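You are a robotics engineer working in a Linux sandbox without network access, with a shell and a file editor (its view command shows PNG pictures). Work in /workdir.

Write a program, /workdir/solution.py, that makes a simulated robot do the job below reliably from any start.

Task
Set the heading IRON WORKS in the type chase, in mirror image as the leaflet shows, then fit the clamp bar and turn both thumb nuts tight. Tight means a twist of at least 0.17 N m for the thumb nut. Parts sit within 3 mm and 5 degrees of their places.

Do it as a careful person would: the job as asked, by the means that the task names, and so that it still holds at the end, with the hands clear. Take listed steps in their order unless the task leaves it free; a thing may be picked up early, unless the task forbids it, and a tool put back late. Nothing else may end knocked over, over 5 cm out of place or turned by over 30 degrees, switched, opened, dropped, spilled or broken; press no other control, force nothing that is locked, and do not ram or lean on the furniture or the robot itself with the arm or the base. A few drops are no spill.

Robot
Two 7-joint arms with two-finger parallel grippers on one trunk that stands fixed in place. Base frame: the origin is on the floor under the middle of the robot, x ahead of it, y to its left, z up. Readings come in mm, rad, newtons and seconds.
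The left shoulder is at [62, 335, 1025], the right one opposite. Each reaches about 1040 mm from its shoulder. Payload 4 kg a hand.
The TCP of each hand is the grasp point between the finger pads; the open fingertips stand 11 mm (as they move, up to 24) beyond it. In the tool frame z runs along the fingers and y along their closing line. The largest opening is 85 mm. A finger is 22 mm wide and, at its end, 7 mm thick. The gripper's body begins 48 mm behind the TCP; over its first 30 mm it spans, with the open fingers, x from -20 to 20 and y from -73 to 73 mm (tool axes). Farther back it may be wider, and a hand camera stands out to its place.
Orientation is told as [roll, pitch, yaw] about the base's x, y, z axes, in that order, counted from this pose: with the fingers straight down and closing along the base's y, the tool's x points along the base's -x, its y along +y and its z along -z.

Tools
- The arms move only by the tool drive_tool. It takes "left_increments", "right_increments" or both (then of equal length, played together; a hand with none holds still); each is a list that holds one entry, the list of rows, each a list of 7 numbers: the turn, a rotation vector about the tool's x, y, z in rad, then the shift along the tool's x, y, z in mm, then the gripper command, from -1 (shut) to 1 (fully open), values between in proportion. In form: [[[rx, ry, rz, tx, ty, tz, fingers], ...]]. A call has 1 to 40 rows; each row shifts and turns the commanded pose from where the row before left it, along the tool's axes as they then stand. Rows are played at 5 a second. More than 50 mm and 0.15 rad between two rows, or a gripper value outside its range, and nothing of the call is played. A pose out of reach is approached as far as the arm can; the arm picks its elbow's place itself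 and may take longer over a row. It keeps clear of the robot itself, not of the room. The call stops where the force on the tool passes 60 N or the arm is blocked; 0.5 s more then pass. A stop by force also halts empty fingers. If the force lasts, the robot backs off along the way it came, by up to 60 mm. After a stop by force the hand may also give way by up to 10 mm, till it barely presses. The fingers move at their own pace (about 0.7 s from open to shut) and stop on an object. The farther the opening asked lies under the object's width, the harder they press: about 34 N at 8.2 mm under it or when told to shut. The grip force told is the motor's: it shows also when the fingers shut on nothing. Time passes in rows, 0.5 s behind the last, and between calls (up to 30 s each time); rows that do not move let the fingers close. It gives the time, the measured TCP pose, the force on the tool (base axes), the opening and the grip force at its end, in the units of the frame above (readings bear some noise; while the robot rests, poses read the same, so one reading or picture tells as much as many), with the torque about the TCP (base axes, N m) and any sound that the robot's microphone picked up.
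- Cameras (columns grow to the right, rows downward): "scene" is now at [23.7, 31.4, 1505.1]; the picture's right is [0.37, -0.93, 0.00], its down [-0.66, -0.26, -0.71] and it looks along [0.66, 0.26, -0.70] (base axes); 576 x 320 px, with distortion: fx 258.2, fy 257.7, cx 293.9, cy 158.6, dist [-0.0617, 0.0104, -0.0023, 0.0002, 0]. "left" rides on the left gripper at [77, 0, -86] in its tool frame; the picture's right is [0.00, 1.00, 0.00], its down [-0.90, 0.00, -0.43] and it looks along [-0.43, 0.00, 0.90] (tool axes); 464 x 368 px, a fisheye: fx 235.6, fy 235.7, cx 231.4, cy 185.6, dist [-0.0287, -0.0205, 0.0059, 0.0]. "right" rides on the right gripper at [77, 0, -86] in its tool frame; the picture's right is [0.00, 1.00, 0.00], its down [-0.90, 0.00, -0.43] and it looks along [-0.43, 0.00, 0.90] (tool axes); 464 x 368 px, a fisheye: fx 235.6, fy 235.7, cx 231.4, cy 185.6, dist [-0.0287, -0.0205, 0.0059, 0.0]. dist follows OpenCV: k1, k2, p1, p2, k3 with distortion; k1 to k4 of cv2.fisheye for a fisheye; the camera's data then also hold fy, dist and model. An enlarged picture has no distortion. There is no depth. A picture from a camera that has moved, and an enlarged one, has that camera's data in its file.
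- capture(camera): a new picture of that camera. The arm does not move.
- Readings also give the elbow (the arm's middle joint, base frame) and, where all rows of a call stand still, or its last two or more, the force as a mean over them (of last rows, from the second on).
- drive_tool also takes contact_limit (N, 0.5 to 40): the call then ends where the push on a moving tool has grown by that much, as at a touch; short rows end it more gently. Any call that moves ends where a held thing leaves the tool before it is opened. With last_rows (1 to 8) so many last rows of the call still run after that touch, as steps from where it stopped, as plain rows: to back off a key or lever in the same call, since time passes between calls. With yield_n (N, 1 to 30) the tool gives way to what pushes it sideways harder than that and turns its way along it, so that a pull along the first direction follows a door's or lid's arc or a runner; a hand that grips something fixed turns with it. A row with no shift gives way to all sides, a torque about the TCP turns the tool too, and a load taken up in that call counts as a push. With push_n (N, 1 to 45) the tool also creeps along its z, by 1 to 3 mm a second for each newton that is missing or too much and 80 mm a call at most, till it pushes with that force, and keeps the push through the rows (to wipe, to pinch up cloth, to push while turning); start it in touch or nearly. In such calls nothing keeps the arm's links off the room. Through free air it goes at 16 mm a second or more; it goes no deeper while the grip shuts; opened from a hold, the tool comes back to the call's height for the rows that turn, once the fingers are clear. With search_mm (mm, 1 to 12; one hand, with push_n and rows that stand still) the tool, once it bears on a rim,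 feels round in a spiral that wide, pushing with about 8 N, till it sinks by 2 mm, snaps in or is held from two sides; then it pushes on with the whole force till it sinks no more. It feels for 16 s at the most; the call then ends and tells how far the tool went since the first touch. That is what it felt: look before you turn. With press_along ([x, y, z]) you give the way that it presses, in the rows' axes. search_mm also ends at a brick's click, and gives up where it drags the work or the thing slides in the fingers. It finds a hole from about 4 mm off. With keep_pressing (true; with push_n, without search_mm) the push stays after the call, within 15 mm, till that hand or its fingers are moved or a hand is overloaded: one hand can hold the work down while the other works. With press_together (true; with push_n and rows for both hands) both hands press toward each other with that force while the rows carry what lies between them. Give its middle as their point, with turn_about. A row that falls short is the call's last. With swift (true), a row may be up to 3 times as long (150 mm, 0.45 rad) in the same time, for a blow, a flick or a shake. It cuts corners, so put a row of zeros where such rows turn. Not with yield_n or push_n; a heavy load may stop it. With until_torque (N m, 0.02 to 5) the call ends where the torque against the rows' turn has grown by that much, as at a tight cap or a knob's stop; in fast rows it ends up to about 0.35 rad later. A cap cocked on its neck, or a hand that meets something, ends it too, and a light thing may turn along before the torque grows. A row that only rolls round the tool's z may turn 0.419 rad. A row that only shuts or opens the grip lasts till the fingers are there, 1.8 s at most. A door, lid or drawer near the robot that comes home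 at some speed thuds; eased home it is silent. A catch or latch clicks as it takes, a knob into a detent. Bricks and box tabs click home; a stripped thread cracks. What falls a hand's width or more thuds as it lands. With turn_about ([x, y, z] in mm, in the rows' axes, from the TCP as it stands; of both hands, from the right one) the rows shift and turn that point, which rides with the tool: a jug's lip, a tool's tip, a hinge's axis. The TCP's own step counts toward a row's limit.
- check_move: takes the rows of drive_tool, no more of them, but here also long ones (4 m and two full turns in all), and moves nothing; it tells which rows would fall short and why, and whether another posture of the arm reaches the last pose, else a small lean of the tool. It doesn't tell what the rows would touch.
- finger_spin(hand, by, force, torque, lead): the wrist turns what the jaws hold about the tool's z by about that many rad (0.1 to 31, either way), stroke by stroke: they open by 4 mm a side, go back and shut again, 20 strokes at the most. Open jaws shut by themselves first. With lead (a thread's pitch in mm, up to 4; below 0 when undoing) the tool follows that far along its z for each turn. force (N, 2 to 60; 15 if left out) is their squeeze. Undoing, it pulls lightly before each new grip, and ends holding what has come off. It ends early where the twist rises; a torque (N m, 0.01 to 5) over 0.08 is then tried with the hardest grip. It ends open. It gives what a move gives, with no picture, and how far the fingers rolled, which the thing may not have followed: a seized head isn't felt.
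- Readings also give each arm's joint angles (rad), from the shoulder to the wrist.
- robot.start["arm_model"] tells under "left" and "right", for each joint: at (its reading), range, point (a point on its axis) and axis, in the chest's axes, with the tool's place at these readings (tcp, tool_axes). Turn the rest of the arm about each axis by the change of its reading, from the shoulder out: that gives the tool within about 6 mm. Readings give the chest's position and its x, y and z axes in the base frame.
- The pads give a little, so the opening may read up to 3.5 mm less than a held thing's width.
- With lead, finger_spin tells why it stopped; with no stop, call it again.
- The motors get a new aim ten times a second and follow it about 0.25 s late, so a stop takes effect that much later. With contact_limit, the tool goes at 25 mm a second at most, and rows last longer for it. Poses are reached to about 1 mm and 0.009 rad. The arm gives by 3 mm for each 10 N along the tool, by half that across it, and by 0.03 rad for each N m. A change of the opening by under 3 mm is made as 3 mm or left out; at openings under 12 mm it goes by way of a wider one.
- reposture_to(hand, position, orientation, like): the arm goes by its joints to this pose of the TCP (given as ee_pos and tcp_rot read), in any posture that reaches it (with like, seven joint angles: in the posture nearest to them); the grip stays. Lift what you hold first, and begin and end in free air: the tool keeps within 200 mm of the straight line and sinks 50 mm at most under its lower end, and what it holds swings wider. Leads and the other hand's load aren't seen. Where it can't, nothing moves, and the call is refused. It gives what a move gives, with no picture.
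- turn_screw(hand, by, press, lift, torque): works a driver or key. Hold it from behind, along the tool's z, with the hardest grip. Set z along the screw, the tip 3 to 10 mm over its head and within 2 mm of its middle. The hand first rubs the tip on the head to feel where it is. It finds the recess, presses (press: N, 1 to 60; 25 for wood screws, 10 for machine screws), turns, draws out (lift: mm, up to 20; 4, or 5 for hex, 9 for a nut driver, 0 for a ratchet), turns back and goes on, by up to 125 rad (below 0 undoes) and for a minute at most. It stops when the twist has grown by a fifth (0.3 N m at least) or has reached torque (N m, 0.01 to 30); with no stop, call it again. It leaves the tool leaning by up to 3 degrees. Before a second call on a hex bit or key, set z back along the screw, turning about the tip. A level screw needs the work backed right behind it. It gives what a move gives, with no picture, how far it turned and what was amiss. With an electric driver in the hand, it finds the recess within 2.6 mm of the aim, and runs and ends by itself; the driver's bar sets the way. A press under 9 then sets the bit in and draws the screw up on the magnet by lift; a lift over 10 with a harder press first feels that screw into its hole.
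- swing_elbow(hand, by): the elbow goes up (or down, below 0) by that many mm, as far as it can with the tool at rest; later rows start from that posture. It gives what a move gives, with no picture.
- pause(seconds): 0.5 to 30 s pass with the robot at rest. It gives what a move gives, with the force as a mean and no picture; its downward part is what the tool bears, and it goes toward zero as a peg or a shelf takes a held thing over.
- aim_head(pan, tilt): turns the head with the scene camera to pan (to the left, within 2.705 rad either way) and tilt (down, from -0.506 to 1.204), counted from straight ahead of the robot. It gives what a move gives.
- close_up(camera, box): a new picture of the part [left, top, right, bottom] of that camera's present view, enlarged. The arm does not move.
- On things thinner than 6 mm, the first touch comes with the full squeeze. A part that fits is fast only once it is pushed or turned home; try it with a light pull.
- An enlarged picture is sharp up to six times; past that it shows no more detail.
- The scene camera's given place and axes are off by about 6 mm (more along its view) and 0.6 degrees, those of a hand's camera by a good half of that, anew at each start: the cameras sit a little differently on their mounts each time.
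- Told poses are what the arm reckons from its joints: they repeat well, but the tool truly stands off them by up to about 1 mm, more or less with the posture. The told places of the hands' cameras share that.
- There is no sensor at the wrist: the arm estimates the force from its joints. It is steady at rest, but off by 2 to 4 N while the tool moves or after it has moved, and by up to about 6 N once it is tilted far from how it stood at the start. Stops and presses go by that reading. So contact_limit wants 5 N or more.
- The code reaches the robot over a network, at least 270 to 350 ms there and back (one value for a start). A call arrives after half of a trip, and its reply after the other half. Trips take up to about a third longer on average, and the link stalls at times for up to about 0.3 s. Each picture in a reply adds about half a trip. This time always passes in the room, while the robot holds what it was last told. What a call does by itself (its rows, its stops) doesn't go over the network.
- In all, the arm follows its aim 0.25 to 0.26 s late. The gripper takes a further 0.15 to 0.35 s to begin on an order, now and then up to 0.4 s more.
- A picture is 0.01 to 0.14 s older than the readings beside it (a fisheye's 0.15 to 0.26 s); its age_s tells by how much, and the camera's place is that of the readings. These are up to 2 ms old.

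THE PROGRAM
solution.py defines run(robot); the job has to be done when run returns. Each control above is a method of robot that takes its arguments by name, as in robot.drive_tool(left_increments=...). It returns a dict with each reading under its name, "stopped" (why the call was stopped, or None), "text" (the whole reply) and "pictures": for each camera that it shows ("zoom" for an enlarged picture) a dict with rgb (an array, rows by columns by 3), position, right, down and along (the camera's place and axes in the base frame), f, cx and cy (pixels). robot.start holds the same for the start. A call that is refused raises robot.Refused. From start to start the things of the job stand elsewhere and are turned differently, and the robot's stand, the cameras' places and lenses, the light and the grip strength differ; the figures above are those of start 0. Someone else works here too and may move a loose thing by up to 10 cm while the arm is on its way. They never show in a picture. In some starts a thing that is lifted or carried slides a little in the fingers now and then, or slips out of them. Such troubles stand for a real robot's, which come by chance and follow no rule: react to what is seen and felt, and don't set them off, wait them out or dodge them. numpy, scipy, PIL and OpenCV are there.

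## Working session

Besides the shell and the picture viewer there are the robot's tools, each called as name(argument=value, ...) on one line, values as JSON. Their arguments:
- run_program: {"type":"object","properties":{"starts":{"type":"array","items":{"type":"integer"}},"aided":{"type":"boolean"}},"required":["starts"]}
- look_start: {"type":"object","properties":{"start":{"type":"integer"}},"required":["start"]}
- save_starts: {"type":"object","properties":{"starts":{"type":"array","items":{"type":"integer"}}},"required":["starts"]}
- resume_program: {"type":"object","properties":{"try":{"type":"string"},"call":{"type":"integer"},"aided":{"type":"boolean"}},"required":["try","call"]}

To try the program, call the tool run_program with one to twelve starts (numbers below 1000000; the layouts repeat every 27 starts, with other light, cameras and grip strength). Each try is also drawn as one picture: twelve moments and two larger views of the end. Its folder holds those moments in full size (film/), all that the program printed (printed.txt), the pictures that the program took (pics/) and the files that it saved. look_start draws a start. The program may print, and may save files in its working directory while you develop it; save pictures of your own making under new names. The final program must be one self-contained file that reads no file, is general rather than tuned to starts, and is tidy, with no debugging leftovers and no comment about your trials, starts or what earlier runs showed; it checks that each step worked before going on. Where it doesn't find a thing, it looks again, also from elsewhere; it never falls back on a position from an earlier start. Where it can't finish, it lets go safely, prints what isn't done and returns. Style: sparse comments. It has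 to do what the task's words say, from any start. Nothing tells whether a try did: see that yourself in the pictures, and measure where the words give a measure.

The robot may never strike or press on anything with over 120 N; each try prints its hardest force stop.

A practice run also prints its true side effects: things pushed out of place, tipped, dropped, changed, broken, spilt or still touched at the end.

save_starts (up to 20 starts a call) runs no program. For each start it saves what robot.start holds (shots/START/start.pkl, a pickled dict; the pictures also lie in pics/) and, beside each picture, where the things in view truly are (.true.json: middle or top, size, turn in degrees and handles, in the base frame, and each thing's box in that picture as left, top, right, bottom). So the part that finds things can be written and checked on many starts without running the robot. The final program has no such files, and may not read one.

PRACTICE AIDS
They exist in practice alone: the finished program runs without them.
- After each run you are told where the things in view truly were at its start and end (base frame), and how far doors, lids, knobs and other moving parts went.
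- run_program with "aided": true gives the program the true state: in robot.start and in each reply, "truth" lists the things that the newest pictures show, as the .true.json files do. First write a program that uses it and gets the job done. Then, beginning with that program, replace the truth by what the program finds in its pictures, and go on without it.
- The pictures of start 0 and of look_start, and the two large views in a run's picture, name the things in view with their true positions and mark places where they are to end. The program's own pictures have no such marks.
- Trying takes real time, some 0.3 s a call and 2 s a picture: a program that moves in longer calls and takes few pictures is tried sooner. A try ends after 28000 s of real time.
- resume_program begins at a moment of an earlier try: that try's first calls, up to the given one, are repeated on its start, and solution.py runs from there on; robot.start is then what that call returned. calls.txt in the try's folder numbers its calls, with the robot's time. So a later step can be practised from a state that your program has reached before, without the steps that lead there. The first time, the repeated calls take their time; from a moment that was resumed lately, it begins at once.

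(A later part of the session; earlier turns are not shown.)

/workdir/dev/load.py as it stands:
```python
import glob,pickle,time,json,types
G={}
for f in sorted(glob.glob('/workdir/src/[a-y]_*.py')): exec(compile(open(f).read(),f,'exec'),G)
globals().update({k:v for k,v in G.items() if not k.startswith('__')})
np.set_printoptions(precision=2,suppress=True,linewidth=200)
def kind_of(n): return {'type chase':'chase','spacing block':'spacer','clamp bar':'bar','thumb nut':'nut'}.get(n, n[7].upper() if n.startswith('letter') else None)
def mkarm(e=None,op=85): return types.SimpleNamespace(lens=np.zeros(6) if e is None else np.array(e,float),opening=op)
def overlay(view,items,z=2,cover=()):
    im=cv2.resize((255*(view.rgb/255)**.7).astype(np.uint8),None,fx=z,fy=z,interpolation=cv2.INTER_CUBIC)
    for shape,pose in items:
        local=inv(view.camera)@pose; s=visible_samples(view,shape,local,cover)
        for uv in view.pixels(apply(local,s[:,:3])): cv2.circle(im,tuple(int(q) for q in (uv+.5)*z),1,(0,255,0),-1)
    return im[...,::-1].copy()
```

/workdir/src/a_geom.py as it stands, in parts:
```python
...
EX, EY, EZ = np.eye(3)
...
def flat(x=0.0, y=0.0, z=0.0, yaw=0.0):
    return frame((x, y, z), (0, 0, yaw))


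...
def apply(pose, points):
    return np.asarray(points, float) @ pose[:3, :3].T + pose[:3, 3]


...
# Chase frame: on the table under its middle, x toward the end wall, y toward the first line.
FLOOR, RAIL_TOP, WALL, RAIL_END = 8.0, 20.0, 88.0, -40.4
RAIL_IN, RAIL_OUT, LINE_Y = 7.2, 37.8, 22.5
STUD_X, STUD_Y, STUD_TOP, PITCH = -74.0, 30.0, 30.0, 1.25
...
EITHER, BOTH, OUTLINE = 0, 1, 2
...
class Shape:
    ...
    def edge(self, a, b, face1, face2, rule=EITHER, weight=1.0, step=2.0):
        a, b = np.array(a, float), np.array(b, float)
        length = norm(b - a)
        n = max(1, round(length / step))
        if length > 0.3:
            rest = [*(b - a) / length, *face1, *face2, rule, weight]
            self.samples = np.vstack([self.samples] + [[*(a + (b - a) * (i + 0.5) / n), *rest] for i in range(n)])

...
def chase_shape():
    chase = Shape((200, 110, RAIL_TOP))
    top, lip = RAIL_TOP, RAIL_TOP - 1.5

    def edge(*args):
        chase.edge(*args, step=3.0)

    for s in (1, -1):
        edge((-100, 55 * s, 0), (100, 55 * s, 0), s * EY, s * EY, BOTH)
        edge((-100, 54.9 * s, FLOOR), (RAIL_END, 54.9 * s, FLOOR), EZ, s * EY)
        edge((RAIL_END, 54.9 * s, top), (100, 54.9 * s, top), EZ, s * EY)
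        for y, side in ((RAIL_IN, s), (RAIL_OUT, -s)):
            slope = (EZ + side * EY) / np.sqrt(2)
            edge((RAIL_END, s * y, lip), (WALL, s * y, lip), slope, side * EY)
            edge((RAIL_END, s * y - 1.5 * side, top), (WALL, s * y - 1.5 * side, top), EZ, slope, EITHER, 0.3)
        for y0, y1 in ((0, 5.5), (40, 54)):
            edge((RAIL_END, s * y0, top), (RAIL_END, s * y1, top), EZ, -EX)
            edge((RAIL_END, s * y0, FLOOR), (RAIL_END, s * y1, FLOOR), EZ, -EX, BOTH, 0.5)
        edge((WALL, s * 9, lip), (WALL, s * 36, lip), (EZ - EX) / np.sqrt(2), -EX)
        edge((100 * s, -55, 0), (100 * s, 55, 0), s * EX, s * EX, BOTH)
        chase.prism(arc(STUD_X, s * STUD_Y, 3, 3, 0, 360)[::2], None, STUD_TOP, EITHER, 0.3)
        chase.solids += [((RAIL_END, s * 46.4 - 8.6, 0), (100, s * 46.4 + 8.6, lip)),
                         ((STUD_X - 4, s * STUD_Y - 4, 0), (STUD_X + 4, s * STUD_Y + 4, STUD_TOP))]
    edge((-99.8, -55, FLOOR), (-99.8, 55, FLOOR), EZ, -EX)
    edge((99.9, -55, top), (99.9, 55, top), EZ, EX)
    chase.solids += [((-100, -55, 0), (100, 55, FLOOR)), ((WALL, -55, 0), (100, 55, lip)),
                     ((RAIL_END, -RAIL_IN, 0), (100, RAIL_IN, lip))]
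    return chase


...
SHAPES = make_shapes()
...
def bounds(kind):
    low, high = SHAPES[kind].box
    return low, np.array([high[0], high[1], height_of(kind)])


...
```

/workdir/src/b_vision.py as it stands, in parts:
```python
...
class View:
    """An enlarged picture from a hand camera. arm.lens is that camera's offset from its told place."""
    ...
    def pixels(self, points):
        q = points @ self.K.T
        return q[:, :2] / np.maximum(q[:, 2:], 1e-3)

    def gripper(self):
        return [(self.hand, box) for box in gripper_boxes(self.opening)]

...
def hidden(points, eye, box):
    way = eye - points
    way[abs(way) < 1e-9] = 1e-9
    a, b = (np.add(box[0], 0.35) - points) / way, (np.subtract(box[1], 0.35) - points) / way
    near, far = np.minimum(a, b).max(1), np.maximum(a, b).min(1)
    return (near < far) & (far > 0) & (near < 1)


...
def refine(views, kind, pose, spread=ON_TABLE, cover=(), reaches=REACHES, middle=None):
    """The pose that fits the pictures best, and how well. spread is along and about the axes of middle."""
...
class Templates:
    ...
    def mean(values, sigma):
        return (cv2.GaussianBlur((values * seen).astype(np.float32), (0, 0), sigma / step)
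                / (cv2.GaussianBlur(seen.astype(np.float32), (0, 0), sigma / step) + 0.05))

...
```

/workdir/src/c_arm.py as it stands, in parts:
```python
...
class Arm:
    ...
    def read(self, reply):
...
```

View /workdir/v.png

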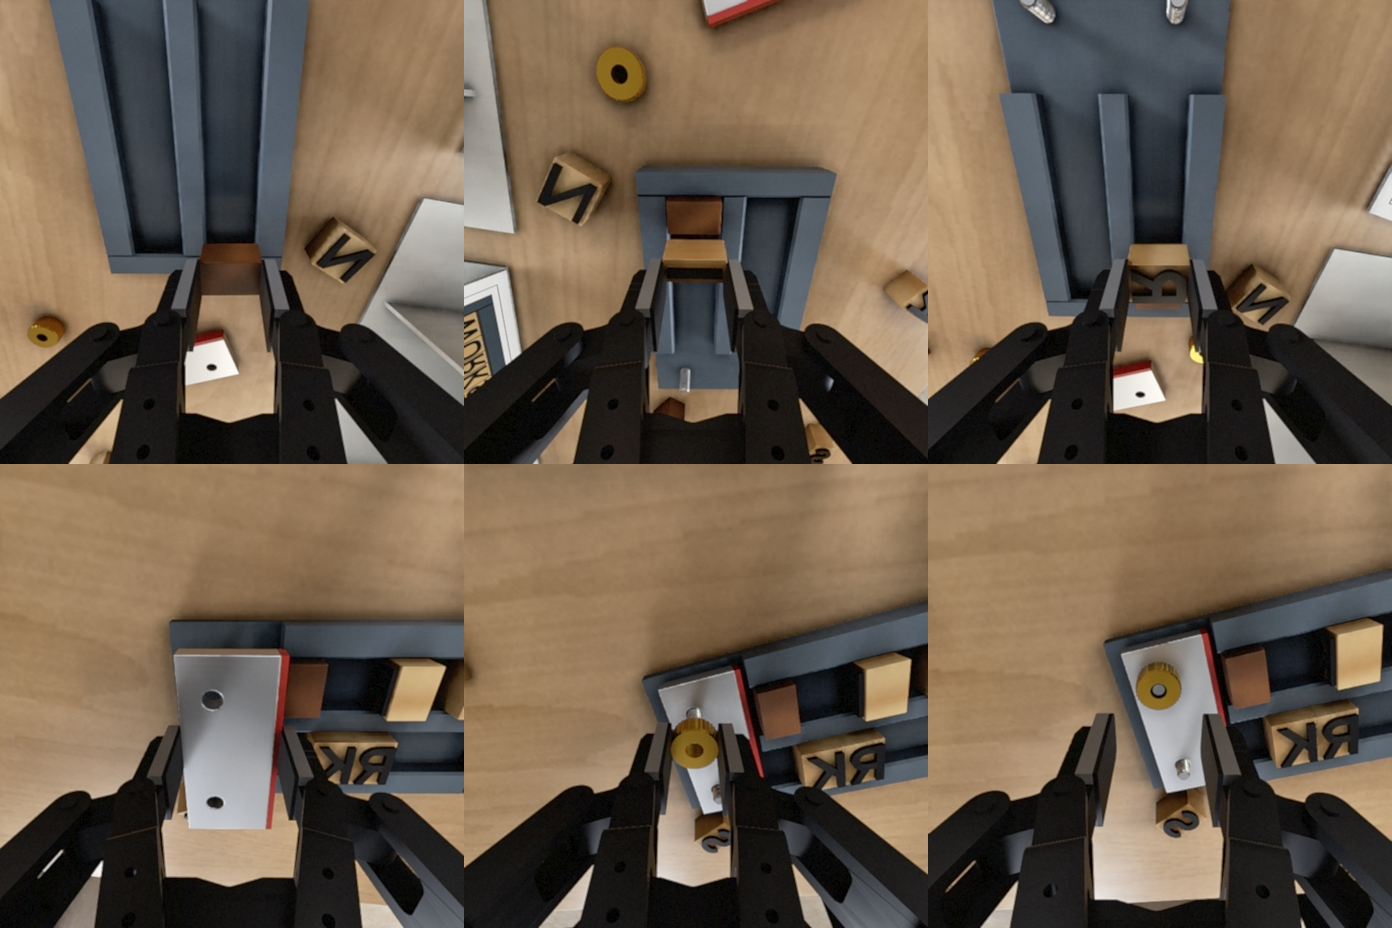

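```bash
cd /workdir; cat > /tmp/q.py <<'EOF'
import sys; sys.path.insert(0,'dev')
from load import *
L=pickle.load(open('runs/010_start21/log.pkl','rb'))
lens=np.array([ 0.18,0.24,1.7,-0.04,0.17,-0.69])
V=[View(L[i]['pic'],mkarm(lens,L[i]['opening'])) for i in (5,7,9,11,14,17)]
C=flat(706.84,265,740.5,np.radians(-80.5))
C,q=refine(V[:3],'chase',C,(3,3,3,.01,.01,3)); print(C[:3,3],q)
# profile pictures: rectify each view on planes and print where steps lie
def steps(v,a,b,d,half=5):
    a,b,d=map(lambda p:np.array(p,float),(a,b,d))
    t=np.linspace(0,1,30); o=np.arange(-half,half+.01,.1)
    P=a+(b-a)*t[:,None,None]+o[None,:,None]*d
    local=inv(v.camera)@C
    uv=v.pixels(apply(local,P.reshape(-1,3))).reshape(30,-1,2).astype(np.float32)
    if uv.min()<0 or uv.max()>463: return None
    eye=inv(local)[:3,3]
    for pose,box in v.gripper():
        th=inv(pose)@v.camera
        if hidden(apply(th@local,P[:,50]),th[:3,3],box).any(): return None
    p=cv2.remap(v.rgb,uv,None,cv2.INTER_CUBIC).mean(0); s=norm(np.gradient(ndimage.gaussian_filter1d(p,1.5,axis=0),axis=0),axis=1)/(p.mean(1)+20)*10
    pk=[(round(float(o[i]+a@d),1),round(float(s[i]),2)) for i in range(1,len(o)-1) if s[i]>s[i-1] and s[i]>=s[i+1] and s[i]>.1]
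    w=eye-(a+b)/2
    return 'slope %.2f'%(w@d/w[2]),pk
for name,a,b,d in [('wall in z20',(88,-35,20),(88,-10,20),EX),('wall out z20',(100,-45,20),(100,-10,20),EX),('rail in z20',(-20,-7.2,20),(30,-7.2,20),EY),('rail out z20',(-20,-37.8,20),(30,-37.8,20),EY),('outer z20',(-20,-55,20),(30,-55,20),EY),('plate side z10',(-95,-55,10),(-50,-55,10),EY),('plate side z10',(-95,55,10),(-50,55,10),EY),('plate end z10',(-100,-20,10),(-100,20,10),EX),('rail end z20',(-40,-52,20),(-40,-42,20),EX)]:
    print(name)
    for v in V:
        r=steps(v,a,b,d)
        if r: print('   ',*r)
EOF
python /tmp/q.py
```

```text
[707.96 264.31 740.48] 0.7693941198940712
wall in z20
    slope -0.90 [(84.4, 1.19), (87.6, 0.47)]
    slope -0.22 [(84.4, 0.14), (85.3, 1.89), (87.5, 0.29)]
    slope -0.11 [(83.8, 0.12), (85.3, 1.82), (87.3, 0.5)]
    slope -0.60 [(83.2, 0.15), (84.4, 1.39), (87.3, 0.35)]
    slope 0.31 [(83.7, 0.12), (84.4, 0.13), (85.0, 0.31), (86.0, 1.73), (87.3, 0.35)]
wall out z20
    slope -0.96 [(100.1, 0.52)]
    slope -0.27 [(99.9, 0.47)]
    slope -0.17 [(99.8, 0.38), (102.0, 0.12), (102.9, 0.12)]
    slope 0.22 [(100.0, 0.27), (101.9, 0.26), (103.4, 0.42)]
rail in z20
    slope -0.08 [(-9.2, 0.33), (-7.9, 1.56)]
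    slope 0.42 [(-7.7, 0.2), (-6.6, 1.51), (-5.2, 0.38)]
    slope -0.32 [(-11.8, 0.21), (-10.5, 0.55), (-7.9, 1.43), (-5.4, 0.56)]
    slope 0.21 [(-9.1, 0.19), (-8.1, 0.4), (-7.2, 2.24), (-5.6, 0.48)]
    slope 0.21 [(-9.5, 0.17), (-8.1, 0.33), (-7.1, 1.76), (-5.5, 0.4)]
rail out z20
    slope 0.07 [(-39.3, 0.43), (-37.5, 1.07), (-36.1, 0.18), (-35.0, 0.24)]
    slope 0.54 [(-39.1, 0.32), (-36.4, 1.43), (-34.4, 0.1)]
    slope -0.17 [(-39.1, 0.64), (-37.9, 0.65), (-36.8, 0.17), (-35.8, 0.13)]
    slope 0.42 [(-39.2, 0.35), (-36.9, 1.7), (-34.9, 0.17), (-33.4, 0.38)]
    slope 0.43 [(-39.2, 0.36), (-36.9, 1.53), (-35.0, 0.16), (-33.4, 0.46)]
outer z20
    slope 0.15 [(-59.2, 0.11), (-55.1, 0.3)]
    slope 0.60 [(-54.6, 0.39)]
    slope -0.08 [(-59.4, 0.24), (-57.7, 0.2), (-56.7, 1.73), (-55.4, 0.93)]
    slope 0.54 [(-54.8, 0.49)]
    slope 0.55 [(-54.9, 0.49)]
plate side z10
    slope 0.15 [(-59.0, 0.12), (-57.6, 0.17), (-55.9, 0.17), (-54.9, 0.35)]
    slope -0.08 [(-58.4, 0.2), (-57.0, 0.28), (-55.9, 0.9), (-54.7, 0.59)]
plate side z10
    slope -0.37 [(54.3, 0.33), (57.1, 0.13), (58.4, 0.12)]
    slope 0.17 [(55.2, 1.08), (56.4, 0.53), (58.3, 0.34)]
    slope -0.60 [(53.8, 0.37), (56.8, 0.1)]
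plate end z10
    slope 0.03 [(-101.3, 0.22), (-99.4, 0.45)]
    slope 0.47 [(-103.6, 0.11), (-102.3, 0.12), (-101.3, 0.11), (-98.9, 0.28)]
    slope 0.79 [(-98.5, 0.31)]
rail end z20
    slope -0.27 [(-44.1, 0.24), (-43.0, 0.57), (-40.4, 1.23)]
    slope 0.26 [(-40.5, 0.66)]
    slope 0.53 [(-44.5, 0.11), (-41.8, 0.13), (-40.6, 1.01)]
    slope 0.04 [(-43.1, 0.17), (-41.5, 0.2), (-40.4, 0.99)]
```

```bash
cd /workdir; python - <<'EOF'
s=open('src/a_geom.py').read()
s=s.replace("FLOOR, RAIL_TOP, WALL, RAIL_END = 8.0, 20.0, 88.0, -40.4","FLOOR, RAIL_TOP, WALL, RAIL_END = 10.0, 20.0, 85.5, -40.4").replace("RAIL_IN, RAIL_OUT, LINE_Y = 7.2, 37.8, 22.5","RAIL_IN, RAIL_OUT, LINE_Y = 7.4, 37.6, 22.5")
s=s.replace("top, lip = RAIL_TOP, RAIL_TOP - 1.5","top, lip, plate = RAIL_TOP, RAIL_TOP - 1.7, FLOOR - 1.6")
s=s.replace("edge((-100, 54.9 * s, FLOOR), (RAIL_END, 54.9 * s, FLOOR)","edge((-100, 54.9 * s, plate), (RAIL_END, 54.9 * s, plate)").replace("edge((RAIL_END, s * y0, FLOOR), (RAIL_END, s * y1, FLOOR)","edge((RAIL_END, s * y0, plate), (RAIL_END, s * y1, plate)").replace("edge((-99.8, -55, FLOOR), (-99.8, 55, FLOOR)","edge((-99.7, -55, plate), (-99.7, 55, plate)").replace("((-100, -55, 0), (100, 55, FLOOR))","((-100, -55, 0), (100, 55, plate))")
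s=s.replace("s * y - 1.5 * side","s * y - 1.7 * side")
s=s.replace("        edge((100 * s, -55, 0)","        edge((WALL + 1.9, s * 9, top), (WALL + 1.9, s * 36, top), EZ, (EZ - EX) / np.sqrt(2), EITHER, 0.5)\n        edge((100 * s, -55, 0)")
open('src/a_geom.py','w').write(s)
EOF
cat > /tmp/q.py <<'EOF'
import sys; sys.path.insert(0,'dev')
from load import *
L=pickle.load(open('runs/010_start21/log.pkl','rb'))
lens=np.array([ 0.18,0.24,1.7,-0.04,0.17,-0.69])
W=lambda i:View(L[i]['pic'],mkarm(lens,L[i]['opening']))
V=[W(i) for i in (5,7,9)]
C=flat(706.84,265,740.5,np.radians(-80.5))
C,q=refine(V[:3],'chase',C,(3,3,3,.01,.01,3)); print(C[:3,3],q)
ims=[]
for i,items in ((12,[('spacer',75.5,22.5)]),(15,[('spacer',75.5,22.5),('I',59,22.5)]),(36,[('bar',-66,0),('spacer',-31,22.5)])):
    v=W(i); cover=[(C@flat(x,y,10),bounds(k)) for k,x,y in items]
    Cn,q=refine([v],'chase',C,cover=cover); print(i,(inv(C)@Cn)[:3,3],q); it=[(SHAPES['chase'],Cn)]
    for k,x,y in items:
        B,q=refine([v],k,Cn@flat(x,y,10),(3,1,.1,.1,.1,3),cover=[(Cn,b) for b in SHAPES['chase'].solids[:-3]]); print('  ',k,(inv(Cn)@B)[:3,3],round(q,2)); it.append((SHAPES[k],B))
    im=overlay(v,it,3,v.gripper()); c=v.pixels(apply(inv(v.camera)@Cn,[[items[0][1],items[0][2],20]]))[0].astype(int)*3
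    ims.append(cv2.getRectSubPix(im,(480,480),(float(c[0]),float(c[1]))))
cv2.imwrite('v.png',np.hstack(ims))
EOF
python /tmp/q.py
```

```text
[708.   264.27 740.46] 0.8681012283028613
12 [-0.01 -0.21 -0.11] 0.9549146310800364
   spacer [75.36 22.68 10.01] 0.7
15 [-0.12  0.32  0.02] 0.8640609614788551
   spacer [75.34 22.56 10.03] 0.51
   I [59.21 22.53 10.  ] 0.65
36 [-0.33  0.13 -0.16] 0.700498014577289
   bar [-66.56   0.66  10.04] 0.83
   spacer [-31.38  23.21  10.  ] 0.35
```

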